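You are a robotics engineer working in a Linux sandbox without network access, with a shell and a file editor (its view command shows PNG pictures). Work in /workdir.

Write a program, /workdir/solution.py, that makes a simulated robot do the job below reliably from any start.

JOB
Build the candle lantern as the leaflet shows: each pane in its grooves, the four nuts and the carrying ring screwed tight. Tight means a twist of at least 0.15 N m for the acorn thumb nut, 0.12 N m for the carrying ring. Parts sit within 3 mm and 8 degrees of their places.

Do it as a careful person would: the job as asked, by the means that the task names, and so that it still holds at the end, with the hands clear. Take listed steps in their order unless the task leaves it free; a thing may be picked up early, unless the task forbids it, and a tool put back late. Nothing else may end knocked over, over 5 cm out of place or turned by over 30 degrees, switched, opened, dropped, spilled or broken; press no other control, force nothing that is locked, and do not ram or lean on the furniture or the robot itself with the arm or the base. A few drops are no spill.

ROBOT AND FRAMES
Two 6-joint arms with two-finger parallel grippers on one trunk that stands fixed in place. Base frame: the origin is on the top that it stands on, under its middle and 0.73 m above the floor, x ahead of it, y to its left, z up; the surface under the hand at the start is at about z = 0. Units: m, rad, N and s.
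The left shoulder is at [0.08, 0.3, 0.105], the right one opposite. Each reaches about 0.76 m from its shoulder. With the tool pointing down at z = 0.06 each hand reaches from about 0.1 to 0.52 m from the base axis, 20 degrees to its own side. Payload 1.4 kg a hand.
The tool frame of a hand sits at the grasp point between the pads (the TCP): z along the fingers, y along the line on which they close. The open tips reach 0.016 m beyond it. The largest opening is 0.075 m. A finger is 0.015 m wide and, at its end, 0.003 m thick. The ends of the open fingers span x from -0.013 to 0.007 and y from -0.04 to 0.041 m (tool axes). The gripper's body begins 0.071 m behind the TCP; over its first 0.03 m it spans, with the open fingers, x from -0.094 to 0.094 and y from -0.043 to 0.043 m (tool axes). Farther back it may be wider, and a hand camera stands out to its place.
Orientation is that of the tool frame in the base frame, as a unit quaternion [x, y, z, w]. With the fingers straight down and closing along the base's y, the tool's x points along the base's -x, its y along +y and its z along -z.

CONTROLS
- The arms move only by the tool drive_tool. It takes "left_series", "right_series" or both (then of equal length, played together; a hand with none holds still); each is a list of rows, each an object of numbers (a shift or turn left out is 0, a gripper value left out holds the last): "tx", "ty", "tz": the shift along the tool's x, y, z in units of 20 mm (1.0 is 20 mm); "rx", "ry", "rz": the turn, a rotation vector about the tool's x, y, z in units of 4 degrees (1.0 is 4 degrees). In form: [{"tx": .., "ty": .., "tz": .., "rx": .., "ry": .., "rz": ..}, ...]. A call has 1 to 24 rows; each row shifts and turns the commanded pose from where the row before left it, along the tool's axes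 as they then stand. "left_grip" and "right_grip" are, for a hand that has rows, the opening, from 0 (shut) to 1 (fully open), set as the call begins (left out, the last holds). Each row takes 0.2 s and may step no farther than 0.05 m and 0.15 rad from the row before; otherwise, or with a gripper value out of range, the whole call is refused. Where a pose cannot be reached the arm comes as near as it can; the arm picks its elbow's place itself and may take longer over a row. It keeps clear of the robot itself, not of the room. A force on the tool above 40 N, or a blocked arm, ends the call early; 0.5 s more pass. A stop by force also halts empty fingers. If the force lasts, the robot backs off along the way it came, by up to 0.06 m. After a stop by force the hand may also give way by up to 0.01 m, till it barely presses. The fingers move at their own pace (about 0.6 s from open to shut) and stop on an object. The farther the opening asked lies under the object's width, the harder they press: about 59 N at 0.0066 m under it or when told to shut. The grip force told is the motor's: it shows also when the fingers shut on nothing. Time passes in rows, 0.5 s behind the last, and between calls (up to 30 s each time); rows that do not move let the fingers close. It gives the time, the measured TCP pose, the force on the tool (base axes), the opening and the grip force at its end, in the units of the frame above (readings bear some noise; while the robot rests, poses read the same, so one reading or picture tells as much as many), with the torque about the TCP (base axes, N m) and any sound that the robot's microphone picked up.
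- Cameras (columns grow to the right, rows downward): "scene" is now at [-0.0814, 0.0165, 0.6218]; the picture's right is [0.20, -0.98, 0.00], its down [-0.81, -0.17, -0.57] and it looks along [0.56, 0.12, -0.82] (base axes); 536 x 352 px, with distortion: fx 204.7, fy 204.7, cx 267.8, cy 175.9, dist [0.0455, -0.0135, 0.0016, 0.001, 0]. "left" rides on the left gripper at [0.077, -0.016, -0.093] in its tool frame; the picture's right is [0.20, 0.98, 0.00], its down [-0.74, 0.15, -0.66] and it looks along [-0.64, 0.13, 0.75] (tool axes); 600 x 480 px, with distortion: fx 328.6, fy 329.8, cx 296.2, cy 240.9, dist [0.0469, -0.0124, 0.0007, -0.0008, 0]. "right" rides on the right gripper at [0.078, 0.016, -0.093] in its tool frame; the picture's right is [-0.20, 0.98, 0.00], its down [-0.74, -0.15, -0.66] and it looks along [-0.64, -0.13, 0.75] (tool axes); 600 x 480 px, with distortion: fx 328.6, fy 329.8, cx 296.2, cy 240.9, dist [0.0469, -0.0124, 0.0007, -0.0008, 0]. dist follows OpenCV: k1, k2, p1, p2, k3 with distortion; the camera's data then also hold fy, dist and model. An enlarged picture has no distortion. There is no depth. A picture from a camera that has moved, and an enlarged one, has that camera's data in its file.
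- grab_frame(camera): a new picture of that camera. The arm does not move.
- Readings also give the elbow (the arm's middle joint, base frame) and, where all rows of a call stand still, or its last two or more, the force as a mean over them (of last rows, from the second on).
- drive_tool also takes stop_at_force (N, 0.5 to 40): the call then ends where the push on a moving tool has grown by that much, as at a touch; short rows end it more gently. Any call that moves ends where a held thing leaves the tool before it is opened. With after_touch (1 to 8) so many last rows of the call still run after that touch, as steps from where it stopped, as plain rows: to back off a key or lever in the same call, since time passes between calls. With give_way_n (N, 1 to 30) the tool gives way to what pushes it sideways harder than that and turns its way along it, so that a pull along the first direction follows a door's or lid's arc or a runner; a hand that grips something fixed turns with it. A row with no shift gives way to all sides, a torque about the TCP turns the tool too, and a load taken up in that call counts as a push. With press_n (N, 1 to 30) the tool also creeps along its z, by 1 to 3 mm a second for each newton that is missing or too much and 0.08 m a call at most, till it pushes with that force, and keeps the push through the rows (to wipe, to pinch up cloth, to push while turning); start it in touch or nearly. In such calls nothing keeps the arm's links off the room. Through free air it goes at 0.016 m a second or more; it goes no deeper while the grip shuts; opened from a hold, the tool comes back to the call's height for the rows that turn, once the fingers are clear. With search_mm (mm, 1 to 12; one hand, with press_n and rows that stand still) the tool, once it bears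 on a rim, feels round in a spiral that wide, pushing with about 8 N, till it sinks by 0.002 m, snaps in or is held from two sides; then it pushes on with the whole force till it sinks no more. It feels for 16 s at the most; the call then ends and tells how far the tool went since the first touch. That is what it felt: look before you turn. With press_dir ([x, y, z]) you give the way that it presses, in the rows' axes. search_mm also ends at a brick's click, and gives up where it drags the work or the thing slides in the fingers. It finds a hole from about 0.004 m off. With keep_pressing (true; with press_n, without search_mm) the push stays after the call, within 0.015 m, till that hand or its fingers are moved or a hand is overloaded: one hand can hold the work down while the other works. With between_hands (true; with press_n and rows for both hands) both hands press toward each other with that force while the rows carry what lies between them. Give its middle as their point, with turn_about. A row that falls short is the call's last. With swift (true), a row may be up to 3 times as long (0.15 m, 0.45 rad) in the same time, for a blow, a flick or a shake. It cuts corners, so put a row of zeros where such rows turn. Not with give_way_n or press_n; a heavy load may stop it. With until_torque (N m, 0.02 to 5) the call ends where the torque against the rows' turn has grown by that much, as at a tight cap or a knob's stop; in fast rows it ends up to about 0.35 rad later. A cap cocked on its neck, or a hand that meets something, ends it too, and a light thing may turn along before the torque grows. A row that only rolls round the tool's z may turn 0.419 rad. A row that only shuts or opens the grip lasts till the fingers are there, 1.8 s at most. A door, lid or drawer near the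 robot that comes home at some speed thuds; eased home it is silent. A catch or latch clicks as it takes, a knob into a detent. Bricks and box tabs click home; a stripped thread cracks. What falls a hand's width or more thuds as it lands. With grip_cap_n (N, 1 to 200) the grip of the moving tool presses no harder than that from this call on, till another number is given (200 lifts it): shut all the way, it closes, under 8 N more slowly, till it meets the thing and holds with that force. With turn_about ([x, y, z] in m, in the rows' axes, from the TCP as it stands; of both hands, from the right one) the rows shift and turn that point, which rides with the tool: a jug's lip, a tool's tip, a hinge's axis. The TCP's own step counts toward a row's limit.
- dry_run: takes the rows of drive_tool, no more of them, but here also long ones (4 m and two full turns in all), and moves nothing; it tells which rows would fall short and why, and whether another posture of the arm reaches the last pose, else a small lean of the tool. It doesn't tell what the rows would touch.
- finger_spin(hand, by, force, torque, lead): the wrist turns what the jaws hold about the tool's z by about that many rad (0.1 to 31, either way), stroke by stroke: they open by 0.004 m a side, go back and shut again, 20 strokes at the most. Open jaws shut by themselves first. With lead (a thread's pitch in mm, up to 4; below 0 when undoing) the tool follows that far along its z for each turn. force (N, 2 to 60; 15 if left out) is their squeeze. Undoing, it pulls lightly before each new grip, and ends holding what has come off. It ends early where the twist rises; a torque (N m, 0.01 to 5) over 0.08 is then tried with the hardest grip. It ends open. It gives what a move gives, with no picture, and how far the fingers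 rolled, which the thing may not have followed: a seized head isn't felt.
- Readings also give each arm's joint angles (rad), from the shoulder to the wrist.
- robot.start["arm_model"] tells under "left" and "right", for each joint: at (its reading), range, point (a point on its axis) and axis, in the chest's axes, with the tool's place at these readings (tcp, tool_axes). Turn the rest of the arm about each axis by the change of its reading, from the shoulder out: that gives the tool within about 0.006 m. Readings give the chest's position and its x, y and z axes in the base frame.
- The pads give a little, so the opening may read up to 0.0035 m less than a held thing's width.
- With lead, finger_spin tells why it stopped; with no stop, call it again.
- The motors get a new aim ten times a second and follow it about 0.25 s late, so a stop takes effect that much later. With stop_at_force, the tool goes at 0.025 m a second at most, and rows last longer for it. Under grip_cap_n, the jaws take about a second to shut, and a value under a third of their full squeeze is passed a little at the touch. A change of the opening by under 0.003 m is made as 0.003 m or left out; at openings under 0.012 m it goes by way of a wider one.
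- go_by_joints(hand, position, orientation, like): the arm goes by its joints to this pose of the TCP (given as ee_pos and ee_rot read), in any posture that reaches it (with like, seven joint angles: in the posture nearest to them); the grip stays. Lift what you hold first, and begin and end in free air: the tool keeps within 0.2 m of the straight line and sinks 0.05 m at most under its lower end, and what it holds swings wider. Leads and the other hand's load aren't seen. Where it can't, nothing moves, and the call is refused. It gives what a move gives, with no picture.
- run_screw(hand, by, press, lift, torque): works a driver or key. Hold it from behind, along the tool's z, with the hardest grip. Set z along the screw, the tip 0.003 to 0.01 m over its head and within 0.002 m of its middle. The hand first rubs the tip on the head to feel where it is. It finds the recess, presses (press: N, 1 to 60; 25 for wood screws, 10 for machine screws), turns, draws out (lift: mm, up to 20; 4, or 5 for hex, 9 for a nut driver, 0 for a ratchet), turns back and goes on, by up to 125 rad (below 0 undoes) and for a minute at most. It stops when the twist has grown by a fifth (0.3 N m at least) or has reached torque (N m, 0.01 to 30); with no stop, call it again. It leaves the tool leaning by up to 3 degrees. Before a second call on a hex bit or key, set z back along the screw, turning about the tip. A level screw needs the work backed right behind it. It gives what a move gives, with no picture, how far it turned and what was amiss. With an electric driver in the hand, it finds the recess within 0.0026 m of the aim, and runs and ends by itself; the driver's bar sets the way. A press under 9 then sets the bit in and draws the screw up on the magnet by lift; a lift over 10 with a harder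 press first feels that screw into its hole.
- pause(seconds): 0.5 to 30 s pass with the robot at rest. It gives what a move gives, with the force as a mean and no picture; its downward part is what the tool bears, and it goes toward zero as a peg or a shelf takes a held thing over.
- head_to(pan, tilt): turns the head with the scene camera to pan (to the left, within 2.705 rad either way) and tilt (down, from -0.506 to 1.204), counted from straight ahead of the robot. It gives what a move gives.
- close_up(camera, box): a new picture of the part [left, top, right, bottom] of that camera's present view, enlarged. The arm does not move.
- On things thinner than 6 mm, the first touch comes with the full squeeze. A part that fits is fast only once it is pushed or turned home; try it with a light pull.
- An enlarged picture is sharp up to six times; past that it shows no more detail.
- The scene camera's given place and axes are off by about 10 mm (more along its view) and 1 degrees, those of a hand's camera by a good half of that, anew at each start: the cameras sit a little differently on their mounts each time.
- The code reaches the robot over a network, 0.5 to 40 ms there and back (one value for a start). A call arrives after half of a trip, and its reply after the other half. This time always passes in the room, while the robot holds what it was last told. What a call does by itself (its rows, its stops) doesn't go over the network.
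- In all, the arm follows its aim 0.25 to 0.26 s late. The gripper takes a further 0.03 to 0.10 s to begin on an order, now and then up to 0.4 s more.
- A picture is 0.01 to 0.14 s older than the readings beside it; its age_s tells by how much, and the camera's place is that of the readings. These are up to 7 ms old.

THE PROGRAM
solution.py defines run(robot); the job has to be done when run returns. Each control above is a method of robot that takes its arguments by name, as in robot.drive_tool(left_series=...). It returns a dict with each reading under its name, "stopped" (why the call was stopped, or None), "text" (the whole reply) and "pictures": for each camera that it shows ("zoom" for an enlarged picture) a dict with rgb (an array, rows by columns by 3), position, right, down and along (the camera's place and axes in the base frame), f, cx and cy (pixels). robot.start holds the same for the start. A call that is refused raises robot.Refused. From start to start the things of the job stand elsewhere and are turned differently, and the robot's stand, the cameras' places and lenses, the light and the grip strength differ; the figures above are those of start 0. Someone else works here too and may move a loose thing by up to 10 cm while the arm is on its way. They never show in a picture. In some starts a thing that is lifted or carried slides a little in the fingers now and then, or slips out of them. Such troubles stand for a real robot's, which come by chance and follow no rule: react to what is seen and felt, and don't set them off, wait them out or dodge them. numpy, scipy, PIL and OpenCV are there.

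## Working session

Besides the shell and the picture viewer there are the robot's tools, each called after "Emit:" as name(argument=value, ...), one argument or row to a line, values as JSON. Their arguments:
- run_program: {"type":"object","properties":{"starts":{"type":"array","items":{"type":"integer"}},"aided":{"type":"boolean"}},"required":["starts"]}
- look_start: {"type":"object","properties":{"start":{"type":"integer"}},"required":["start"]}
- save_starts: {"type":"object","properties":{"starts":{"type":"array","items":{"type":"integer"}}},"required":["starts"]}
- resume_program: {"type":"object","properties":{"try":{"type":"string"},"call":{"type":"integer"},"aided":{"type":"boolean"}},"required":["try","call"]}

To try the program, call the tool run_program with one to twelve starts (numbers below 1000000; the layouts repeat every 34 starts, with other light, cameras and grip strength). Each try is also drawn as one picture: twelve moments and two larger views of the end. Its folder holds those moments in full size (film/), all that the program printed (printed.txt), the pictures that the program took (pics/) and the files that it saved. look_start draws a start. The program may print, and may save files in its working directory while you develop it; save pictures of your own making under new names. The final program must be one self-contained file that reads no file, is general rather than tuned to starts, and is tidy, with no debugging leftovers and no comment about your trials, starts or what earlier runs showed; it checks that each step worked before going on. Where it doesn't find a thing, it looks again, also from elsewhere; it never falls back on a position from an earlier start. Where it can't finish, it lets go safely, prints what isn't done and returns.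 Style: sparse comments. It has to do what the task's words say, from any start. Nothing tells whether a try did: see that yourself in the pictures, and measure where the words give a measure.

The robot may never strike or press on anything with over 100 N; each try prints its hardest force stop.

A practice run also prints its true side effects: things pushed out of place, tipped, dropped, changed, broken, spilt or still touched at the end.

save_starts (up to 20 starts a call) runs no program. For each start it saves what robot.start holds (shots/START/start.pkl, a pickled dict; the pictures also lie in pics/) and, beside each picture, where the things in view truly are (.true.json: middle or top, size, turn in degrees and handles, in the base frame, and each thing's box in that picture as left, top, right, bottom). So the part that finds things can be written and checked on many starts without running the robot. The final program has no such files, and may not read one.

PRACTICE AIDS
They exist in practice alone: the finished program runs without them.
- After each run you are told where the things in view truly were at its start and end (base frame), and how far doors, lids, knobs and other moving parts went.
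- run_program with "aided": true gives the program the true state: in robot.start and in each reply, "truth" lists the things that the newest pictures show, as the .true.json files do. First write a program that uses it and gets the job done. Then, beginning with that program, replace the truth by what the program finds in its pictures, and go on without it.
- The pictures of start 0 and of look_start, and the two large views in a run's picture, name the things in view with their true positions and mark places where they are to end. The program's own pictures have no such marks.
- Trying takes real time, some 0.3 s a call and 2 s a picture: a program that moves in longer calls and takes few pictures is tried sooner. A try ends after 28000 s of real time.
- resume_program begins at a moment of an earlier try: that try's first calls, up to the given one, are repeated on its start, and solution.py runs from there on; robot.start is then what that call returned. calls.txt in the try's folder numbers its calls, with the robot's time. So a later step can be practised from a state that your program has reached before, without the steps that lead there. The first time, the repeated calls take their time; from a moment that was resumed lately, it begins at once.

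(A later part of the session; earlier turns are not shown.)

```bash
cd /workdir && cat src/10_geom.py src/20_shapes.py
```

```text
"""Builds the candle lantern: socket, candle, posts, panes, roof, nuts, ring.

Every part has a shape model whose outline is fitted to the pictures. The arms
are calibrated against the lantern base, and each part is lined up by sight
before it is lowered into its place.
"""
import functools
import itertools
import os

os.environ.setdefault("OMP_NUM_THREADS", "1")
os.environ.setdefault("OPENBLAS_NUM_THREADS", "1")

import cv2
import numpy as np
from scipy.spatial import ConvexHull
from scipy.spatial.distance import cdist
from scipy.spatial.transform import Rotation

cv2.setNumThreads(1)
PI = np.pi
DEG = PI / 180
MM = 0.001
X, Y, Z = 0, 1, 2


class Trouble(Exception):
    """A step did not work out."""


# ---------------------------------------------------------------- geometry

def turn(axis, angle):
    angle = np.asarray(angle, float)
    T = np.zeros(angle.shape + (4, 4))
    i, j = (axis + 1) % 3, (axis + 2) % 3
    T[..., axis, axis] = T[..., 3, 3] = 1
    T[..., i, i] = T[..., j, j] = np.cos(angle)
    T[..., j, i] = np.sin(angle)
    T[..., i, j] = -T[..., j, i]
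    return T


def shift(x=0.0, y=0.0, z=0.0):
    v = np.stack(np.broadcast_arrays(x, y, z), -1)
    T = np.tile(np.eye(4), v.shape[:-1] + (1, 1))
    T[..., :3, 3] = v
    return T


def inv(T):
    out = np.zeros_like(T)
    out[..., :3, :3] = np.swapaxes(T[..., :3, :3], -1, -2)
    out[..., :3, 3:] = -out[..., :3, :3] @ T[..., :3, 3:]
    out[..., 3, 3] = 1
    return out


def apply(T, points):
    return np.asarray(points) @ np.swapaxes(T[..., :3, :3], -1, -2) + (T[..., None, :3, 3] if T.ndim > 2 else T[:3, 3])


def from_twist(x):
    x = np.asarray(x, float)
    T = shift(x[..., 0], x[..., 1], x[..., 2])
    T[..., :3, :3] = Rotation.from_rotvec(x[..., 3:].reshape(-1, 3)).as_matrix().reshape(x.shape[:-1] + (3, 3))
    return T


def to_twist(T):
    turns = Rotation.from_matrix(T[..., :3, :3].reshape(-1, 3, 3)).as_rotvec()
    return np.concatenate([T[..., :3, 3], turns.reshape(T.shape[:-2] + (3,))], -1)


def between(A, B, t):
    """Poses on the straight way from A to B."""
    return A @ from_twist(np.multiply.outer(t, to_twist(inv(A) @ B)))


def flat(x, y, yaw=0.0, z=0.0):
    return shift(x, y, z) @ turn(Z, yaw)


def yaw_of(T):
    return np.arctan2(T[..., 1, 0], T[..., 0, 0])


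def lean_of(T):
    return np.arccos(np.clip(T[..., 2, 2], -1, 1))


def wrap(angle, period=2 * PI):
    return (angle + period / 2) % period - period / 2


def norm(v):
    return np.sqrt(np.sum(np.square(v), -1))


def unit(v):
    return v / (norm(v)[..., None] + 1e-12)


def ramp(value, low, high):
    return np.clip((value - low) / (high - low), 0, 1)


def grid(*axes):
    return [a.ravel() for a in np.meshgrid(*axes, indexing="ij")]


def degrees(first, last, step):
    return np.arange(first, last + step / 2, step) * DEG


def spread(x, y, z, rx, ry, rz):
    """Standard deviations of a pose, given in mm and degrees."""
    return np.array([x * MM, y * MM, z * MM, rx * DEG, ry * DEG, rz * DEG])


def tool(heading, tilt):
    """Fingers tilted from straight down toward the heading, closing level."""
    return turn(Z, heading) @ turn(Y, PI - np.asarray(tilt))


class Frame:
    def __init__(self, name, T=None, parent=None, shape=None):
        self.name, self.parent, self.shape = name, parent, shape
        self.T = np.eye(4) if T is None else T

    @property
    def pose(self):
        return self.T if self.parent is None else self.parent.pose @ self.T

    def put(self, pose):
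        self.T = pose if self.parent is None else inv(self.parent.pose) @ pose

    def attach(self, parent):
        pose = self.pose
        self.parent = parent
        self.put(pose)

    def under(self, frame):
        return self is frame or (self.parent is not None and self.parent.under(frame))
# ------------------------------------------------------------------ shapes

NOTHING, DARK, BRASS, COPPER, STEEL, SILVER, WAX, AMBER, WOOD, PAPER = range(10)
MAX_PLANES = 14
FAR = 0.025

ROD_AT, ROD_TOP, FLOOR, RIM = 0.052, 0.157, 0.018, 0.022
POST_HALF, POST_LENGTH = 0.01, 0.125
PANE_HALF, PANE_HEIGHT = 0.0465, 0.123
ROOF_PLATE, ROOF_CAP, STUD_TOP = 0.003, 0.061, 0.073
CUP_FLOOR, CUP_TOP, PEG_TOP = 0.02, 0.036, 0.028
HOOP_AT, HOOP_RADIUS, HOOP_HALF = 0.036, 0.021, 0.0045
SLOTS = [shift(0, y, 0.006) for y in (-0.063, -0.021, 0.021, 0.063)]
CORNERS = turn(Z, degrees(0, 270, 90)) @ shift(-ROD_AT, -ROD_AT)
SIDES = turn(Z, degrees(0, 270, 90)) @ shift(0, -ROD_AT)


class Shape:
    """Convex solids, the edges that can form their outline, and surface points."""

    def __init__(self, spacing=0.004, creased=False):
        self.spacing, self.creased = spacing, creased
        self.edges = np.zeros((0, 13))
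        self.cones = []
        self.planes = np.zeros((0, MAX_PLANES, 4))
        self.stuff = np.zeros(0, int)
        self.hulls = []
        self.cloud = np.zeros((0, 3))

    def solid(self, corners, stuff, outline=True, cloud=True):
        corners = np.asarray(corners, float)
        hull = ConvexHull(corners)
        planes = hull.equations[np.unique(hull.equations.round(5) + 0.0, axis=0, return_index=True)[1]]
        self.planes = np.r_[self.planes, [planes[np.arange(MAX_PLANES) % len(planes)]]]
        self.stuff = np.r_[self.stuff, stuff]
        self.hulls.append(corners)
        for i, j in zip(*np.nonzero(hull.neighbors > np.arange(len(hull.simplices))[:, None])):
            n1, n2 = hull.equations[i, :3], hull.equations[hull.neighbors[i, j], :3]
            if outline and n1 @ n2 < 0.999:
                self.line(*corners[np.delete(hull.simplices[i], j)], n1, n2, stuff)
        for a, b, c in corners[hull.simplices] if cloud else ():
            a, b, c = min(((a, b, c), (b, c, a), (c, a, b)), key=lambda p: -norm(p[1] - p[2]))
            s, t = grid(*(np.linspace(0, 1, int(norm(p - a) / 0.011) + 2) for p in (b, c)))
            self.cloud = np.r_[self.cloud, (a + np.outer(s, b - a) + np.outer(t, c - a))[s + t < 1.001]]
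        self.cloud = np.unique(self.cloud.round(4), axis=0)
        return self

    def box(self, xs, ys, zs, stuff, **options):
        return self.solid(list(itertools.product(xs, ys, zs)), stuff, **options)

    def line(self, a, b, n1, n2, stuff):
        count = max(2, int(norm(b - a) / self.spacing))
        t = (np.arange(count) + 0.5) / count
        rest = np.tile(np.r_[unit(b - a), n1, n2, stuff], (count, 1))
        self.edges = np.r_[self.edges, np.c_[a + np.outer(t, b - a), rest]]

    def lathe(self, profile, stuff, T=np.eye(4), outline=True, hollow=False):
        """A turned body; the profile is (radius, height) in mm, with the material on its left."""
        p = np.array(profile, float) * MM
        step = np.diff(p, axis=0)
        normal = unit(np.c_[step[:, 1], -step[:, 0]])

        def circle(r, z, count):
            a = 2 * PI * np.arange(count) / count
            return np.c_[r * np.cos(a), r * np.sin(a), np.full(count, z)]

        for (r0, z0), (r1, z1), n in zip(p, p[1:], normal):
            if z1 > z0 and not hollow:
                self.solid(apply(T, np.r_[circle(r0, z0, 12), circle(r1, z1, 12)]), stuff, False, False)
            if z1 > z0 and outline:
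                self.cones.append((T, r0, z0, r1, z1, n, stuff))
            for t in np.linspace(0, 1, int(np.hypot(r1 - r0, z1 - z0) / 0.008) + 2)[1:]:
                r = r0 + t * (r1 - r0)
                self.cloud = np.r_[self.cloud, apply(T, circle(r, z0 + t * (z1 - z0), int(r * 700) + 3))]
        for (r, z), n1, n2 in zip(p[1:], normal, normal[1:]):
            if outline and n1[0] * n2[1] - n1[1] * n2[0] > 0:
                count = max(12, int(2 * PI * r / self.spacing))
                parts = [np.cross([0, 0, 1], circle(1, 0, count)), circle(*n1, count), circle(*n2, count)]
                rows = [apply(T, circle(r, z, count))] + [v @ T[:3, :3].T for v in parts] + [np.full(count, stuff)]
                self.edges = np.r_[self.edges, np.column_stack(rows)]
        return self

    def outline(self, eye):
        """Rows of point, tangent, outward direction and material (none for a crease), as seen from the eye."""
        e = self.edges
        facing = np.array([np.sum(unit(eye - e[:, :3]) * e[:, k:k + 3], 1) for k in (6, 9)])
        crease = self.creased & (facing > 0.1).all(0)
        rows = [np.c_[e[:, :6], e[:, 6:9] + e[:, 9:12], e[:, 12] * ~crease][crease | (facing.prod(0) < 0)]]
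        for T, r0, z0, r1, z1, n, stuff in self.cones:
            x, y, z = T[:3, :3].T @ (eye - T[:3, 3])
            cosine = (n[0] * r0 + n[1] * (z0 - z)) / (n[0] * np.hypot(x, y) + 1e-9)
            count = int(np.hypot(r1 - r0, z1 - z0) / self.spacing + 0.6)
            if abs(cosine) < 1 and count:
                t = np.tile((np.arange(count) + 0.5) / count, 2)
                a = np.arctan2(y, x) + np.repeat([-1, 1], count) * np.arccos(cosine)
                r, c, s, one = r0 + t * (r1 - r0), np.cos(a), np.sin(a), np.ones(2 * count)
                along = unit(np.c_[(r1 - r0) * c, (r1 - r0) * s, (z1 - z0) * one])
                out = np.c_[n[0] * c, n[0] * s, n[1] * one]
                point = apply(T, np.c_[r * c, r * s, z0 + t * (z1 - z0)])
                rows.append(np.c_[point, along @ T[:3, :3].T, out @ T[:3, :3].T, stuff * one])
        return np.vstack(rows)

    def corners(self):
        points = np.vstack(self.hulls)
        return points[ConvexHull(points).vertices]

    def core(self):
        """The middle of the largest solid of the main material."""
        main = [hull for hull, stuff in zip(self.hulls, self.stuff) if stuff == self.stuff[0]]
        return max(main, key=lambda hull: ConvexHull(hull).volume).mean(0)

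    def field(self):
        low, high = self.corners.min(0) - FAR - 0.003, self.corners.max(0) + FAR + 0.003
        cell = (np.prod(high - low) / 4e5) ** (1 / 3)
        x, y, z = np.meshgrid(*(np.arange(a, b + cell, cell, np.float32) for a, b in zip(low, high)),
                              indexing="ij", sparse=True)
        values = FAR
        for planes in self.planes.astype(np.float32):
            heights = (a * x + b * y + (c * z + d) for a, b, c, d in np.unique(planes, axis=0))
            values = np.minimum(values, functools.reduce(np.maximum, heights))
        return low, cell, values.astype(np.float16)

    def distance(self, points):
        low, cell, values = self.field
        index = np.clip(np.rint((points - low) / cell).astype(np.int32), 0, np.array(values.shape, np.int32) - 1)
        return values[index[..., 0], index[..., 1], index[..., 2]].astype(float)

    def nearest(self, poses, points):
        """For each pose of the shape, its distance from the points, up to FAR."""
        centre = (self.corners.min(0) + self.corners.max(0)) / 2
        radius = norm(self.corners - centre).max() + FAR
        out = np.full(len(poses), FAR)
        for first in range(0, len(poses), 150):
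            T = poses[first:first + 150]
            centres = T[:, :3, :3] @ centre + T[:, :3, 3]
            near = points[np.all((points > centres.min(0) - radius) & (points < centres.max(0) + radius), 1)]
            i, j = np.nonzero(cdist(centres, near, "sqeuclidean") < radius ** 2)
            if len(i):
                local = np.einsum("kji,kj->ki", T[i, :3, :3], near[j] - T[i, :3, 3])
                starts = np.flatnonzero(np.diff(i, prepend=-1))
                out[first + i[starts]] = np.minimum.reduceat(self.distance(local), starts)
        return out


def base_shape():
    s = Shape(0.005).box((-0.0658, 0.0658), (-0.0658, 0.0658), (0.01, RIM), DARK)
    s.lathe([(4, 18), (4, 26), (2.8, 28), (0, 28)], DARK, outline=False)
    for T in CORNERS:
        s.spacing = 0.008
        s.lathe([(2.75, 18), (2.75, 144)], STEEL, T)
        s.spacing = 0.002
        s.lathe([(2.95, 144), (2.95, 155.8), (1.75, 157), (0, 157)], SILVER, T)
    return s


def post_shape(grooved):
    s = Shape(0.003, creased=True).box((-POST_HALF, POST_HALF), (-POST_HALF, POST_HALF), (0, POST_LENGTH), DARK)
    if grooved:
        s.edges = s.edges[(s.edges[:, :2].max(1) < 0.0099) | (abs(s.edges[:, :2]).min(1) > 0.003)]
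        notch = np.array([(10, -2.5, 0), (5, -2.5, 0), (5, 2.5, 0), (10, 2.5, 0)]) * MM
        bore = apply(turn(Z, degrees(0, 360, 60)), [(0.0036, 0, 0)])[:, 0]
        for z, up in ((0, (0, 0, -1)), (POST_LENGTH, (0, 0, 1))):
            for corners in (notch, notch[:, [Y, X, Z]], bore):
                for a, b in zip(corners + [0, 0, z], corners[1:] + [0, 0, z]):
                    s.line(a, b, up, up, DARK)
        s.spacing = 0.006
        for a in np.r_[notch[::3], notch[::3, [Y, X, Z]]]:
            s.line(a, a + [0, 0, POST_LENGTH], *[np.rint(a / POST_HALF)] * 2, DARK)
    return s


def roof_shape():
    s = Shape().box((-0.066, 0.066), (-0.066, 0.066), (0, ROOF_PLATE), COPPER)
    s.lathe([(49, 3), (17.2, 36), (17.2, 58), (20, 58), (20, 61), (0, 61)], COPPER)
    s.spacing = 0.002
    return s.lathe([(2.8, 61), (2.8, 72), (1.8, 73), (0, 73)], SILVER)


def ring_shape():
    s = Shape(0.002).lathe([(0, 0), (13, 0), (13, 12), (7, 18), (0, 18)], DARK)
    hoop = shift(z=HOOP_AT) @ turn(X, PI / 2)
    s.lathe([(18, -4.5), (21, -4.5), (21, 4.5), (15.5, 4.5), (15.5, -4.5), (18, -4.5)], DARK, hoop, hollow=True)
    for k in range(8):
        corners = [(r * np.cos(a), r * np.sin(a), z) for r in (0.016, 0.021) for a in (k * PI / 4, (k + 1) * PI / 4)
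                   for z in (-HOOP_HALF, HOOP_HALF)]
        s.solid(apply(hoop, corners), DARK, False, False)
    return s


def finger_shape(side):
    """The pad lies at y = 0. Each level gives z, the x of the two edges and the thickness."""
    levels = np.array([(16, 4.8, -5.8, 2.3), (14, 5.7, -7.8, 2.6), (6, 5.9, -15.3, 3.9), (-12, 6.1, -28.6, 6.8),
                       (-24, 6.3, -36.6, 11.4), (-55, 6.3, -90, 28), (-71, 6.3, -95, 28)]) * MM
    s = Shape(0.0015)
    for pair in zip(levels, levels[1:]):
        s.solid([(x, side * (y + 0.00033), z) for z, *xs, thick in pair for x in xs for y in (0, thick)], DARK)
    z, lengthwise = s.edges[:, 2], abs(s.edges[:, 5]) > 0.3
    s.edges = s.edges[(lengthwise | (z > 0.0159)) & (z > -0.023)]
    return s


def plain(*boxes):
    s = Shape()
    for box in boxes:
        s.box(*(np.array(box).reshape(3, 2) * MM), DARK, outline=False)
    return s


def strut(s, a, b, half):
    corners = [np.add(end, d) for end in (a, b) for d in itertools.product((-half, half), repeat=3)]
    return s.solid(corners, DARK, outline=False)


def hand_shape(side):
    s = plain((-94, 7, -43, 43, -90, -71), (-94, -70, -20, 20, -110, -90))
    s.lathe([(30, -196), (30, -90)], DARK, shift(-0.044), outline=False)
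    camera = 0.083, -0.017 * side, -0.104
    return strut(strut(s, camera, camera, 0.016), (-0.02, 0, -0.118), (0.07, -0.015 * side, -0.108), 0.005)


FINGERS = {side: finger_shape(side) for side in (1, -1)}
HANDS = {side: hand_shape(side) for side in (1, -1)}
ARM_LINKS = {1: plain((-32, 32, -38, 38, -32, 298)),
             2: plain((-90, -30, -36, 36, -20, 277), (-60, 34, -48, 48, -34, 34)),
             3: plain((-35, 35, -40, 40, -35, 40), (-90, 40, -35, 35, 40, 108))}
PEDESTAL = plain((-45, 50, -48, 48, -105, 35), (-38, 38, -112, 112, -105, -100))
# The mast and the pedestal with the margins that the controller keeps from them.
MAST = strut(Shape(), (-0.012, 0, 0.01), (-0.13, 0, 0.62), 0.048)
FENCE = plain((-70, 75, -73, 73, -105, 60), (-60, 60, -135, 135, -105, -75))
SHAPES = {
    "base": base_shape(),
    "socket": Shape(0.002).lathe([(0, 0), (13, 0), (13, 17), (27, 17), (27, 20), (21, 20), (21, 36), (0, 36)], BRASS),
    "candle": Shape(0.003).lathe([(0, 0), (15.6, 0), (17.4, 2), (17.4, 62), (15.6, 64), (0, 64)], WAX)
    .lathe([(1, 64), (1, 72)], DARK, outline=False),
    "post": post_shape(False),
    "grooved post": post_shape(True),
    "pane": Shape().box((-PANE_HALF, PANE_HALF), (-0.0015, 0.0015), (0, PANE_HEIGHT), AMBER),
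    "rack": Shape(0.006).box((-0.06, 0.06), (-0.085, 0.085), (0, 0.03), WOOD),
    "roof": roof_shape(),
    "nut": Shape(0.0012).lathe([(0, 0), (9.05, 0), (9.05, 5), (11.05, 7), (11.05, 19.3), (6.1, 26), (2.5, 28.7),
                                (0, 29)], BRASS),
    "ring": ring_shape(),
}
```

```bash
cd /workdir && cat src/30_vision.py
```

```text
# ------------------------------------------------------------------ vision

# Which way brightness and warmth change when leaving a material for the background.
CONTRAST = np.zeros((10, 3))
CONTRAST[DARK] = 1, 0, 0
CONTRAST[[BRASS, COPPER, AMBER]] = 0, -1, 0
CONTRAST[[STEEL, SILVER]] = 0, 1, 0


class View:
    """A picture and the frame of the camera that took it."""

    def __init__(self, picture, frame):
        self.frame, self.rgb = frame, picture["rgb"]
        self.size = np.array(self.rgb.shape[1::-1])
        self.f = np.array([picture["f"], picture.get("fy", picture["f"])])
        self.centre = np.array([picture["cx"], picture["cy"]])
        self.dist = np.array(picture.get("dist", np.zeros(5)), float)
        self.told = shift(*picture["position"])
        axes = np.column_stack([picture[k] for k in ("right", "down", "along")])
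        self.told[:3, :3] = Rotation.from_matrix(axes).as_matrix()

    def tones(self):
        r, g, b = np.moveaxis(cv2.GaussianBlur(self.rgb.astype(np.float32) ** 2, (0, 0), 0.7), 2, 0)
        return np.dstack([(r + g + b) / 3, r - b, (r + b) / 2 - g])

    def bright(self):
        return np.percentile(self.tones[::8, ::8, 0], 80)

    def pixel(self, local):
        p = local[..., :2] / np.maximum(local[..., 2:], 1e-3)
        k1, k2, p1, p2, _ = self.dist
        x, y = p[..., 0], p[..., 1]
        r2 = np.minimum(x * x + y * y, 3)
        scale = 1 + k1 * r2 + k2 * r2 * r2
        return np.stack([x * scale + 2 * p1 * x * y + p2 * (r2 + 2 * x * x),
                         y * scale + 2 * p2 * x * y + p1 * (r2 + 2 * y * y)], -1) * self.f + self.centre

    def project(self, points):
        return self.pixel(apply(inv(self.frame.pose), points))

    def inside(self, uv, border=3):
        return np.all((uv > border) & (uv < self.size - 1 - border), -1)

    def on_level(self, uv, z):
        """Where the rays through these pixels meet the height z."""
        matrix = np.array([[self.f[0], 0, self.centre[0]], [0, self.f[1], self.centre[1]], [0, 0, 1]])
        p = cv2.undistortPoints(np.asarray(uv, float).reshape(-1, 1, 2), matrix, self.dist)[:, 0]
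        T = self.frame.pose
        ray = np.c_[p, np.ones(len(p))] @ T[:3, :3].T
        return T[:3, 3] + ray * ((z - T[2, 3]) / np.minimum(ray[:, 2], -1e-3))[:, None]

    def sample(self, uv, image=None):
        image = self.tones if image is None else image
        rows = uv.reshape(-1, uv.shape[-2], 2).astype(np.float32)
        parts = [cv2.remap(image, rows[k:k + 30000], None, cv2.INTER_LINEAR, borderMode=cv2.BORDER_REPLICATE)
                 for k in range(0, len(rows), 30000)]
        return np.concatenate(parts).reshape(uv.shape[:-1] + image.shape[2:])


class Solids:
    """The convex solids of some frames, for casting rays."""

    def __init__(self, frames, wider=(), clear=AMBER):
        planes, stuff = [np.zeros((0, MAX_PLANES, 4))], [np.zeros(0, int)]
        for f in frames:
            planes.append(f.shape.planes @ inv(f.pose) - [0, 0, 0, 0.0015 * (f in wider)])
            stuff.append(f.shape.stuff)
        self.planes, self.stuff = np.concatenate(planes).astype(np.float32), np.concatenate(stuff)
        self.planes, self.stuff = self.planes[self.stuff != clear], self.stuff[self.stuff != clear]

    def cast(self, eye, points):
        """Distance to the first solid on each ray through the points, and its material."""
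        if not len(self.planes) or not len(points):
            return np.full(len(points), np.inf), np.zeros(len(points), int)
        planes = self.planes.transpose(1, 0, 2)
        height = (planes[..., :3] @ eye.astype(np.float32) + planes[..., 3])[..., None]
        slope = planes[..., :3] @ unit(points - eye).T.astype(np.float32)
        slope[slope == 0] = 1e-9
        t = -height / slope
        enter, leave = np.where(slope < 0, t, -1).max(0), np.where(slope > 0, t, 9).min(0)
        enter = np.where((enter < leave) & (enter > 0.02), enter, np.inf)
        first = enter.min(0)
        return first, np.where(np.isfinite(first), self.stuff[enter.argmin(0)], NOTHING)


def visible_outline(body, eye, solids, margin=0.0012):
    """The body's outline rows that nothing hides, the contrast that each should show, and which may be too faint."""
    T = body.pose
    rows = body.shape.outline(apply(inv(T), eye))
    points = apply(T, rows[:, :3])
    across = unit(np.cross(rows[:, 3:6] @ T[:3, :3].T, points - eye))
    across[np.sum(across * (rows[:, 6:9] @ T[:3, :3].T), 1) < 0] *= -1
    depth, stuff = norm(points - eye), rows[:, 9].astype(int)
    inner, front = solids.cast(eye, points - 0.3 * margin * across)
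    outer, behind = solids.cast(eye, points + margin * across)
    free = ((inner > depth - 0.001) | ((front == stuff) & (inner > depth - 0.03))) & (outer > depth - 0.001)
    contrast = np.where((behind == DARK)[:, None], [-1, 0, 0], CONTRAST[stuff])
    contrast[(behind >= DARK) & ((stuff != DARK) == (behind != DARK))] = 0
    crease = (stuff == NOTHING) & (np.minimum(inner, outer) > depth - 0.012) & (front <= DARK) & (behind <= DARK)
    faint = crease | ((behind == DARK) & (stuff == DARK) & (outer > depth + 0.015))
    keep = crease | (free & (stuff != NOTHING) & ((behind != stuff) | faint))
    contrast[crease] = 0
    return rows[keep], contrast[keep], faint[keep]


class Trace:
    """The outline of one body in one view, and where the picture shows it."""

    def __init__(self, view, body, solids):
        self.view, self.body = view, body
        self.rows, self.contrast, self.faint = visible_outline(body, view.frame.pose[:3, 3], solids)
        self.project()
        keep = view.inside(self.uv, 4) & (self.depth > 0.03)
        self.rows, self.contrast, self.faint = self.rows[keep], self.contrast[keep], self.faint[keep]
        self.project()

    def project(self):
        view, T = self.view, self.body.pose
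        self.points = apply(T, self.rows[:, :3])
        camera = view.frame.pose
        local = apply(inv(camera), self.points)
        R = camera[:3, :3].T @ T[:3, :3]
        self.uv, self.depth = view.pixel(local), local[:, 2]
        self.along = unit(view.pixel(local + 1e-4 * self.rows[:, 3:6] @ R.T) - self.uv)
        self.across = self.along[:, ::-1] * [-1, 1]
        outward = view.pixel(local + 1e-4 * self.rows[:, 6:9] @ R.T) - self.uv
        self.across *= np.where(np.sum(self.across * outward, 1) < 0, -1, 1)[:, None]
        n = self.across * view.f / np.maximum(local[:, 2:], 1e-3)
        self.slope = np.c_[n, -np.sum(n * local[:, :2], 1) / np.maximum(self.depth, 1e-3)] @ camera[:3, :3].T
        self.sigma = np.hypot(0.4, 0.12 * MM * norm(self.slope))

    def jacobian(self, frames):
        """Pixels across the outline for each twist of each frame."""
        blocks = []
        for f in frames:
            T = f.pose
            a = self.slope @ T[:3, :3] * (self.body.under(f) - self.view.frame.under(f))
            blocks.append(np.c_[a, np.cross(apply(inv(T), self.points), a)])
        return np.hstack(blocks)

    def strength(self, offsets, one_edge=False):
        """Edge strength from 0 to 1 at these evenly spaced offsets across the outline."""
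        step = offsets[..., 1:2] - offsets[..., :1]
        reach = np.maximum(0.9, step)[..., None] * self.across[:, None]
        uv = self.uv[:, None] + offsets[..., None] * self.across[:, None]
        side = (1 + self.sigma)[:, None, None] * self.along[:, None]
        outer, inner = (sum(self.view.sample(uv + k * side + r) for k in (-1, 0, 1)) / 3 for r in (reach, -reach))
        change, mean = outer - inner, (outer + inner) / 2
        if one_edge:
            mean = mean.mean(1, keepdims=True)
        level = mean[..., :1] + 900
        change[..., 1:] = 70 / level * (change[..., 1:] - change[..., :1] * mean[..., 1:] / level)
        change[..., :1] *= 8 / level ** 0.75
        size = norm(change) * np.where(np.sum(change * self.contrast[:, None], 2) < 0, 0.2, 1)
        return size ** 2 / (size ** 2 + 14 ** 2), size

    def likeness(self, offsets):
        """Edge strength, with less credit where a dark part would look pale."""
        within = self.view.sample(self.uv[:, None] + (offsets[:, None] - 3) * self.across[:, None])[..., 0]
        pale = ramp(within / self.view.bright, 0.35, 0.7) * (self.rows[:, 9:] == DARK)
        return (1 - 0.4 * pale) * self.strength(np.tile(offsets, (len(self.uv), 1)))[0]

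    def match(self, middle, width):
        """Finds the nearest strong edge within width sigmas of the middle."""
        t = np.linspace(-1, 1, 2 * int(2.5 * width) + 3)
        offsets = np.reshape(middle, (-1, 1)) + (width + 1) * self.sigma[:, None] * t
        sure, size = self.strength(offsets, one_edge=True)
        peak = (size[:, 1:-1] >= size[:, :-2]) & (size[:, 1:-1] > size[:, 2:])
        k = np.argmax(peak * size[:, 1:-1] * np.exp(-1.2 * t[1:-1] ** 2), 1)
        i = np.arange(len(k))
        a, b, c = (size[i, k + j] for j in range(3))
        fine = np.clip(0.5 * (a - c) / np.minimum(a - 2 * b + c, -1e-6), -0.5, 0.5)
        offset = offsets[i, k + 1] + fine * (offsets[:, 1] - offsets[:, 0])
        self.found = self.uv + offset[:, None] * self.across
        self.sure = sure[i, k + 1] * peak[i, k]

    def miss(self):
        return np.sum((self.found - self.uv) * self.across, 1) / self.sigma

    def weight(self, width):
        share = min(1, 30 / max(1, self.sure.sum()))
        return share * self.sure / (1 + (self.miss() / width) ** 2) ** 2

    def agreement(self):
        return (self.sure > 0.3) & (abs(self.miss()) < 2.5)


def rough_offsets(traces, frames, sigmas, rng):
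    """Searches the uncertain poses for the one whose outline lies best on the picture's edges."""
    J = np.vstack([t.jacobian(frames) for t in traces]) * sigmas
    U, S, _ = np.linalg.svd(J, full_matrices=False)
    modes = (U * S)[:, :6]
    reach = min(3 * np.percentile(norm(modes), 80) + 3, 150)
    offsets = np.linspace(-reach, reach, int(min(2 * reach, 100)) + 1)
    step = offsets[1] - offsets[0]
    table = np.vstack([t.likeness(offsets) for t in traces]).astype(np.float32)
    table -= 0.7 * cv2.blur(table, (15, 1))
    leverage = np.cumsum(np.sum(U[:, :6] ** 2 * np.minimum(1, abs(modes).max(0)), 1))
    use = np.searchsorted(leverage, (np.arange(160) + 0.5) / 160 * leverage[-1])
    best, scale = np.zeros((1, modes.shape[1])), 1.1
    for count, keep in ((900, 10), (60, 6), (70, 4), (70, 2), (90, 1)):
        x = (best[:, None] + scale * rng.normal(size=(len(best), count, modes.shape[1]))).reshape(-1, modes.shape[1])
        x = np.r_[best, x]
        blur = max(0.6, 0.2 * scale * np.median(norm(modes)) / step)
        smooth = np.pad(cv2.GaussianBlur(table[use], (0, 1), blur), ((0, 0), (1, 1)))
        index = np.clip(np.rint((x @ modes[use].T + reach) / step) + 1, 0, len(offsets) + 1).astype(int)
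        score = smooth[np.arange(len(use)), index].mean(1)
        score -= 0.012 * abs(score.max()) * np.sum(x * x, 1)
        best, scale = x[np.argsort(-score)[:keep]], scale * 0.42
    return np.split(modes @ best[0], np.cumsum([len(t.uv) for t in traces])[:-1])


class Fit:
    """Moves the free frames so that the bodies' outlines match the views.

    groups: lists of bodies that are searched for together; free: {frame: standard deviations};
    searches: how widely to search in each try, as long as the match is poor.
    """

    def __init__(self, views, groups, free, others=(), searches=(1, 1, 2.5, 0.5, 1.5, 0.5)):
        self.frames = list(free)
        self.sigmas = np.concatenate([free[f] for f in self.frames])
        self.before = [f.T for f in self.frames]
        self.x, self.traces = np.zeros(len(self.sigmas)), []
        results = []
        for k, scale in enumerate(searches):
            if k % 2 == 0:
                self.move(0 * self.x)
            self.descend(views, groups, others, scale, np.random.default_rng(k))
            qualities = [self.quality(*g) for g in groups]
            results.append((np.mean(qualities) - 0.002 * self.x @ self.x, self.x, self.traces, self.covariance))
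            if min(qualities) > 0.84:
                break
        _, x, self.traces, self.covariance = max(results, key=lambda result: result[0])
        self.move(x)

    def descend(self, views, groups, others, scale, rng):
        bodies = [b for g in groups for b in g]
        blockers = [f for f in others if f not in bodies]
        for round_, width in enumerate((4, 4, 3, 2.5, 2.5)):
            if round_ in (0, 2):
                solids = Solids(bodies + blockers, blockers)
                self.traces = [t for t in (Trace(v, b, solids) for v in views for b in bodies) if len(t.uv) > 3]
            middles = {}
            for view, group in itertools.product(views, groups) if round_ == 0 else ():
                some = [t for t in self.traces if t.view is view and t.body in group]
                if sum(len(t.uv) for t in some) > 12:
                    middles.update(zip(some, rough_offsets(some, self.frames, scale * self.sigmas, rng)))
            for t in self.traces:
                t.match(middles.get(t, 0), width)
            for tolerance in (30, 8, 3) if middles else (width, 2):
                self.solve(tolerance)

    def solve(self, tolerance):
        A, b = np.eye(len(self.x)), -self.x
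        for t in self.traces:
            J = t.jacobian(self.frames) * self.sigmas / t.sigma[:, None]
            weighted = J.T * t.weight(tolerance)
            A, b = A + weighted @ J, b + weighted @ t.miss()
        self.covariance = np.linalg.inv(A) * np.outer(self.sigmas, self.sigmas)
        self.move(self.x + np.linalg.solve(A, b))

    def move(self, x):
        self.x = x
        for f, T, twist in zip(self.frames, self.before, (x * self.sigmas).reshape(-1, 6)):
            f.T = T @ from_twist(twist)
        for t in self.traces:
            t.project()

    def undo(self, *frames):
        for f, T in zip(self.frames, self.before):
            if f in frames or not frames:
                f.T = T

    def quality(self, *bodies, view=None):
        """The share of the expected outline that the pictures show."""
        some = [t for t in self.traces if t.body in bodies and view in (None, t.view)]
        return sum(t.agreement().sum() for t in some) / (sum((t.agreement() | ~t.faint).sum() for t in some) + 4)

    def doubt(self, body, other, point):
        """The level direction in which a point of the body is least certain relative to the other, and by how much."""
        blocks = []
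        for f in self.frames:
            a = f.pose[:2, :3] * (body.under(f) - other.under(f))
            blocks.append(np.c_[a, np.cross(apply(inv(f.pose), point), a)])
        values, vectors = np.linalg.eigh(np.hstack(blocks) @ self.covariance @ np.hstack(blocks).T)
        return np.sqrt(values[1]), np.r_[vectors[:, 1], 0]

    def information(self, view, *bodies):
        """What the view tells about the pose of its camera relative to the bodies."""
        A = np.zeros((6, 6))
        for t in self.traces:
            if t.view is view and t.body in bodies:
                J = t.jacobian([view.frame]) / t.sigma[:, None]
                A += J.T * t.weight(2) @ J
        return A
```

```bash
cd /workdir && cat src/35_kin.py src/40_arm.py
```

```text
# -------------------------------------------------------------- kinematics

JOINT_AXES = Z, Y, Y, Y, X, Z
LINKS = shift(0.02), shift(z=0.2641), shift(-0.06, 0, 0.245), shift(z=0.0741), np.eye(4), shift(0.044, 0, 0.1662)
SHOULDER = {side: shift(0.06, 0.3 * side, 0.105) for side in (1, -1)}
LIMITS = {side: np.array([sorted((-3.019 * side, 2.583 * side)), (-1.536, 2.059), (0.035, 3.054), (-1.536, 1.536),
                          (-1.536, 1.536), (-2.059, 2.059)]).T for side in (1, -1)}


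def chain(side, q):
    """The frames of the six joints and of the tool."""
    T, frames = SHOULDER[side], []
    for k, (axis, link) in enumerate(zip(JOINT_AXES, LINKS)):
        frames.append(T @ turn(axis, q[..., k]))
        T = frames[-1] @ link
    return frames + [T]


def joints_for(side, T):
    """Joint angles for tool poses; a pose beyond reach gets a stretched elbow."""
    wrist = (T @ inv(LINKS[5]))[..., :3, 3] - SHOULDER[side][:3, 3]
    q1 = np.arctan2(wrist[..., 1], wrist[..., 0])
    M = turn(Z, -q1) @ T
    pitch = (np.arctan2(M[..., 0, 2], M[..., 2, 2]) + 1) % (2 * PI) - 1
    out = np.hypot(wrist[..., 0], wrist[..., 1]) - 0.02 - 0.0741 * np.sin(pitch)
    up = wrist[..., 2] - 0.0741 * np.cos(pitch)
    a, b = 0.2641, np.hypot(0.06, 0.245)
    bend = np.arccos(np.clip((out ** 2 + up ** 2 - a * a - b * b) / (2 * a * b), -1, 1))
    q2 = np.arctan2(out, up) - np.arctan2(b * np.sin(bend), a + b * np.cos(bend))
    q3 = bend + np.arctan2(0.06, 0.245)
    return np.stack([q1, q2, q3, pitch - q2 - q3, -np.arcsin(np.clip(M[..., 1, 2], -1, 1)),
                     np.arctan2(M[..., 1, 0], M[..., 1, 1])], -1)


def slack(side, q):
    """How far the joints are from their limits and the arm from being stretched or leaning far back."""
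    low, high = LIMITS[side]
    return np.minimum(np.minimum(q - low, high - q).min(-1), np.minimum(q[..., 2] - 0.6, q[..., 1] + 0.85))
# -------------------------------------------------------------------- arms

OPEN = 0.075
ROW_KEYS, ROW_UNITS = ("tx", "ty", "tz", "rx", "ry", "rz"), spread(20, 20, 20, 4, 4, 4)
# Standard deviations of joint offsets, joint give under weight, the shoulder's place and the camera's mount.
ARM_ERRORS = np.r_[DEG * np.array([0.7, 0.7, 0.7, 2.5, 2.5, 2.5]),
                   0, 0.002, 0.003, 0.012, 0.02, 0, spread(5, 5, 3, 0.6, 0.6, 0.6), spread(3.5, 3.5, 7, 0.5, 0.5, 0.5)]
REACH = np.array([1, 1, 0.6, 0.08, 0.08, 0.04])
HEAD_ERRORS = spread(6, 6, 12, 0.8, 0.8, 0.8)
MASSES = (1, 0.9, (0, 0, 0.13)), (2, 0.9, (-0.05, 0, 0.13)), (3, 0.75, (0, 0, 0.07)), (5, 0.7, (0, 0, 0.07))


class Lost(Trouble):
    """A thing is not where it was thought to be."""


class Camera:
    def __init__(self, robot, name, frame):
        self.robot, self.name, self.frame = robot, name, frame
        self.whole = View(robot.start["pictures"][name], frame)
        self.told = self.whole.told

    def sees(self, points, border=3):
        local = apply(inv(self.frame.pose), points)
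        return (local[..., 2] > 0.03) & self.whole.inside(self.whole.pixel(local), border)

    def take(self, box=None):
        if box is None:
            picture = self.robot.grab_frame(camera=self.name)["pictures"][self.name]
        else:
            picture = self.robot.close_up(camera=self.name, box=[int(b) for b in box])["pictures"]["zoom"]
        view = View(picture, self.frame)
        self.told = view.told
        return view

    def look(self, points=None):
        """A picture, enlarged as far as these points allow."""
        seen = () if points is None else points[self.sees(points, -20)]
        if len(seen) < 2:
            return self.take()
        uv, size = self.whole.project(seen), self.whole.size
        share = max(((np.ptp(uv, axis=0) * 1.1 + 16) / size).max(), 1 / 6)
        if share > 0.8:
            return self.take()
        corner = np.clip((uv.min(0) + uv.max(0) - share * size) / 2, 0, size * (1 - share))
        return self.take(np.r_[corner, corner + share * size])


class Arm:
    """One arm. Poses are true ones as far as known; joint angles are those of the motors."""

    def __init__(self, robot, name, side):
        self.robot, self.name, self.side = robot, name, side
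        self.errors = np.zeros(len(ARM_ERRORS))
        self.hand = Frame(name + " hand", shape=HANDS[side])
        self.fingers = [Frame("finger", parent=self.hand, shape=FINGERS[s]) for s in (1, -1)]
        self.links = [Frame("link", shape=shape) for shape in ARM_LINKS.values()]
        self.pedestal = Frame("pedestal", SHOULDER[side], shape=PEDESTAL)
        self.bodies = [self.hand, *self.fingers, *self.links]
        self.grasp = Frame("grasp", parent=self.hand)
        self.camera = Camera(robot, name, Frame(name + " camera", parent=self.hand))
        self.load, self.held_gap = None, 0
        self.fix = np.eye(4)
        self.read(robot.start)
        self.mount = inv(chain(side, self.q)[-1]) @ self.camera.told
        self.camera.frame.T = self.mount
        self.aim, self.lag = self.q, np.zeros(6)

    def bend(self, q, errors):
        frames, torque = chain(self.side, q), np.zeros(np.shape(q))
        for link, mass, centre in MASSES:
            point = frames[link][..., :3, :3] @ centre + frames[link][..., :3, 3]
            for k in range(1, link + 1):
                lever, axis = point - frames[k][..., :3, 3], frames[k][..., :3, JOINT_AXES[k]]
                torque[..., k] += 9.8 * mass * (lever[..., 0] * axis[..., 1] - lever[..., 1] * axis[..., 0])
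        return errors[..., :6] + errors[..., 6:12] * torque

    def seat(self, errors):
        return SHOULDER[self.side] @ from_twist(errors[..., 12:18]) @ inv(SHOULDER[self.side])

    def frames(self, q, errors=None):
        errors = self.errors if errors is None else errors
        seat = self.seat(errors)
        return [seat @ T for T in chain(self.side, q + self.bend(q, errors))]

    def joints(self, poses):
        true = joints_for(self.side, inv(self.seat(self.errors)) @ poses)
        return true - self.bend(true - self.errors[:6], self.errors)

    def update(self, q):
        self.q = q
        frames = self.frames(q)
        self.hand.T = self.fix @ frames[-1]
        for link, k in zip(self.links, ARM_LINKS):
            link.T = frames[k]

    def read(self, reply):
        pose = shift(*reply[self.name + "_ee_pos"])
        pose[:3, :3] = Rotation.from_quat(reply[self.name + "_ee_rot"]).as_matrix()
        self.update(joints_for(self.side, pose))
        self.gap = reply[self.name + "_finger_gap"]
        self.squeeze = reply[self.name + "_finger_force"]
        self.force = np.array(reply[self.name + "_ft_force"])
        self.torque = np.array(reply[self.name + "_ft_torque"])
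        for finger, side in zip(self.fingers, (1, -1)):
            finger.T = shift(y=side * self.gap / 2)

    def snapshot(self, points):
        """A view that stays where it was taken when the arm moves on."""
        view = self.camera.look(points)
        view.frame = Frame("eye", self.camera.frame.pose)
        return view

    def trust(self):
        """Keeps what a fit found for the hand's pose, until the arm travels on."""
        self.fix = self.hand.T @ inv(self.frames(self.q)[-1])

    def unload(self):
        part, self.load = self.load, None
        if part.parent is self.grasp:
            part.attach(None)
        self.grasp.T = np.eye(4)
        return part

    def send(self, path, gap=None, **options):
        """Plays one row for each set of joint angles; tells whether the call was stopped."""
        for first in range(0, len(path), 24):
            part = path[first:first + 24]
            pose, rows = chain(self.side, self.aim)[-1], []
            for goal in chain(self.side, np.array(part))[-1]:
                step = to_twist(inv(pose) @ goal).round(4)  # the controller's resolution
                rows.append(dict(zip(ROW_KEYS, (step / ROW_UNITS).tolist())))
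                pose = pose @ from_twist(step)
            options[self.name + "_series"] = rows
            if gap is not None:
                options[self.name + "_grip"] = float(np.clip(gap / OPEN, 0, 1))
            reply = self.robot.drive_tool(**options)
            self.read(reply)
            stopped = reply["stopped"] or ("out of reach" in reply["text"] and "out of reach")
            self.aim = self.q if stopped else joints_for(self.side, pose)
            if self.load and (self.gap < self.held_gap - 0.0025 or self.squeeze < 0.5):
                raise Lost(f"the {self.unload().name} slipped out of the fingers")
            if stopped:
                return stopped
        return None

    def play(self, path, pace=1.0, **options):
        """Follows a dense joint path with a soft start and end."""
        path = np.r_[[self.aim], path]
        poses = chain(self.side, path)[-1]
        steps = to_twist(inv(poses[:-1]) @ poses[1:])
        length = np.max([norm(steps[:, :3]) / 0.045, norm(steps[:, 3:]) / 0.135, abs(np.diff(path, axis=0)).max(1) / 0.2], 0)
        length = np.r_[0, np.cumsum(length / pace + 1e-9)]
        count = int(length[-1] + min(1.5, 2 * length[-1])) + 1
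        share = np.minimum(1, (np.minimum(np.arange(count), np.arange(count)[::-1]) + 1) / 2.6)
        while share.max() / share.sum() * length[-1] > 1:
            share = np.insert(share, len(share) // 2, 1)
        at = np.cumsum(share) / share.sum() * length[-1]
        return self.send(np.column_stack([np.interp(at, length, column) for column in path.T]), **options)

    def follow(self, poses, pace=0.3, **options):
        return self.play(self.joints(inv(self.fix) @ poses) + self.lag, pace, **options)

    @property
    def commanded(self):
        return self.fix @ self.frames(self.aim - self.lag)[-1]

    def glide(self, goal, pace=0.3, **options):
        """Moves the tool straight to the goal."""
        return self.follow(between(self.commanded, goal, np.linspace(0, 1, 21)[1:]), pace, **options)

    def settle(self, goal, within=0.0008, tries=3, tips=None):
        """Goes to the goal through free air and makes up for friction and sag; tips are points in the tool's frame."""
        if norm(to_twist(inv(goal) @ self.commanded) * REACH) > within / 2:
            self.glide(goal)
        for attempt in range(tries):
            miss = norm(to_twist(inv(goal) @ self.hand.pose) * REACH)
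            log("settle", self.name, mmdeg(to_twist(inv(goal) @ self.hand.pose)), self.lag * 1000)
            if tips is not None:
                miss = max(miss / 3, norm((apply(goal, tips) - apply(self.hand.pose, tips))[:, :2]).max())
            if miss < within:
                break
            self.lag += (0.9 if miss > 0.002 else 0.55) * (self.aim - self.q - self.lag)
            self.send([self.joints(inv(self.fix) @ goal) + self.lag])

    def grip(self, gap, force=200, rows=2):
        self.send(np.tile(self.aim, (rows, 1)), gap, grip_cap_n=force)

    def ends(self, hand, gap, headroom=0):
        """Pose, shape and safety margin of the gripper's parts; headroom is granted under the fingers."""
        fingers = [(shift(z=headroom) @ hand @ shift(y=side * gap / 2), FINGERS[side], 0) for side in (1, -1)]
        return [(hand, self.hand.shape, 0.002)] + fingers

    def clearance(self, q, points, gap=None, load=None, headroom=0):
        """How far the arm keeps from the points, the table and itself; load is a shape and its pose in the hand."""
        frames = self.frames(q)
        ends = self.ends(frames[-1], self.gap if gap is None else gap, headroom)
        if load is not None:
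            ends.append((frames[-1] @ load[1], load[0], 0))
        with_pedestal = np.r_[points, apply(self.pedestal.pose, FENCE.cloud)]
        room = [shape.nearest(frames[k], points) - 0.008 for k, shape in ARM_LINKS.items()]
        room = [np.min(room, 0) * FAR / (FAR - 0.008)]
        for T, shape, margin in ends:
            corners = apply(T, shape.corners)
            room += [shape.nearest(T, with_pedestal) - margin, corners[..., 2].min(1) - margin,
                     ARM_LINKS[1].distance(apply(inv(frames[1]), corners)).min(1)]
        room += [apply(frames[k], ARM_LINKS[k].corners)[..., 2].min(1) - 0.02 for k in (2, 3)]
        return np.min(room, 0)


class Calibration:
    """Finds the errors of the arms and of the scene camera from sightings of the base."""

    def __init__(self, arms, head, base):
        self.arms, self.head, self.base = arms, head, base
        self.sightings, self.mounts = [], []
        self.places = []
        self.head_error = np.zeros(6)
        self.base_moved()

    def base_moved(self):
        self.places.append(np.r_[self.base.T[:2, 3], yaw_of(self.base.T)])

    @staticmethod
    def weight(information, floor):
        return np.linalg.cholesky(np.linalg.inv(np.linalg.inv(information + np.eye(6)) + np.diag(floor ** 2))).T

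    def add_mount(self, arm, information):
        self.mounts.append((arm, arm.camera.frame.T, self.weight(information, spread(0.2, 0.2, 0.5, 0.1, 0.1, 0.1))))

    def add(self, arm, information):
        """Notes where a camera (the scene's without an arm) was fitted to be, relative to the base."""
        camera = arm.camera if arm else self.head
        self.sightings.append((arm, arm.q if arm else None, len(self.places) - 1, inv(self.base.pose) @ camera.frame.pose,
                               self.weight(information, spread(0.4, 0.4, 0.5, 0.08, 0.08, 0.08))))

    def split(self, x):
        n = len(ARM_ERRORS)
        return {arm: x[..., k * n:k * n + n] for k, arm in enumerate(self.arms)}, x[..., 2 * n:2 * n + 6], x[..., 2 * n + 6:]

    def misses(self, x):
        errors, head, places = self.split(x)
        bases = flat(places[:, 0::3], places[:, 1::3], places[:, 2::3])
        out = []
        for owner in (*self.arms, None):
            some = [s for s in self.sightings if s[0] is owner]
            if not some:
                continue
            _, q, place, seen, weight = map(np.array, zip(*some))
            if owner:
                e = errors[owner]
                camera = owner.frames(q, e[:, None])[-1] @ (owner.mount @ from_twist(e[:, 18:]))[:, None]
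            else:
                camera = (self.head.told @ from_twist(head))[:, None]
            out.append((weight @ to_twist(inv(bases[:, place] @ seen) @ camera)[..., None])[..., 0])
        for arm, seen, weight in self.mounts:
            out.append((to_twist(inv(seen) @ arm.mount @ from_twist(errors[arm][:, 18:])) @ weight.T)[:, None])
        return np.concatenate(out, 1)

    def solve(self):
        sigma = np.r_[ARM_ERRORS, ARM_ERRORS, HEAD_ERRORS, np.tile([0.05, 0.05, 0.3], len(self.places))]
        x = np.concatenate([arm.errors for arm in self.arms] + [self.head_error] + self.places)
        mean = np.r_[np.zeros(len(x) - 3 * len(self.places)), np.ravel(self.places)]
        for tolerance in (100, 20, 5, 4):
            misses = self.misses(x + np.r_[np.zeros((1, len(x))), np.diag(sigma * 1e-3)])
            trust = 1 / np.sqrt(1 + np.sum(misses[0] ** 2, 1, keepdims=True) / tolerance ** 2)
            J = ((misses[1:] - misses[0]) * trust * 1e3).reshape(len(x), -1)
            gradient = J @ (misses[0] * trust).ravel() + (x - mean) / np.maximum(sigma, 1e-9)
            x = x - sigma * np.linalg.solve(J @ J.T + np.eye(len(x)), gradient)
        errors, self.head_error, places = self.split(x)
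        self.places = list(places.reshape(-1, 3))
        self.base.T = flat(*self.places[-1])
        self.head.frame.T = self.head.told @ from_twist(self.head_error)
        for arm in self.arms:
            arm.errors, arm.fix = errors[arm], np.eye(4)
            arm.camera.frame.T = arm.mount @ from_twist(arm.errors[18:])
            arm.update(arm.q)
        return norm(misses[0])
```

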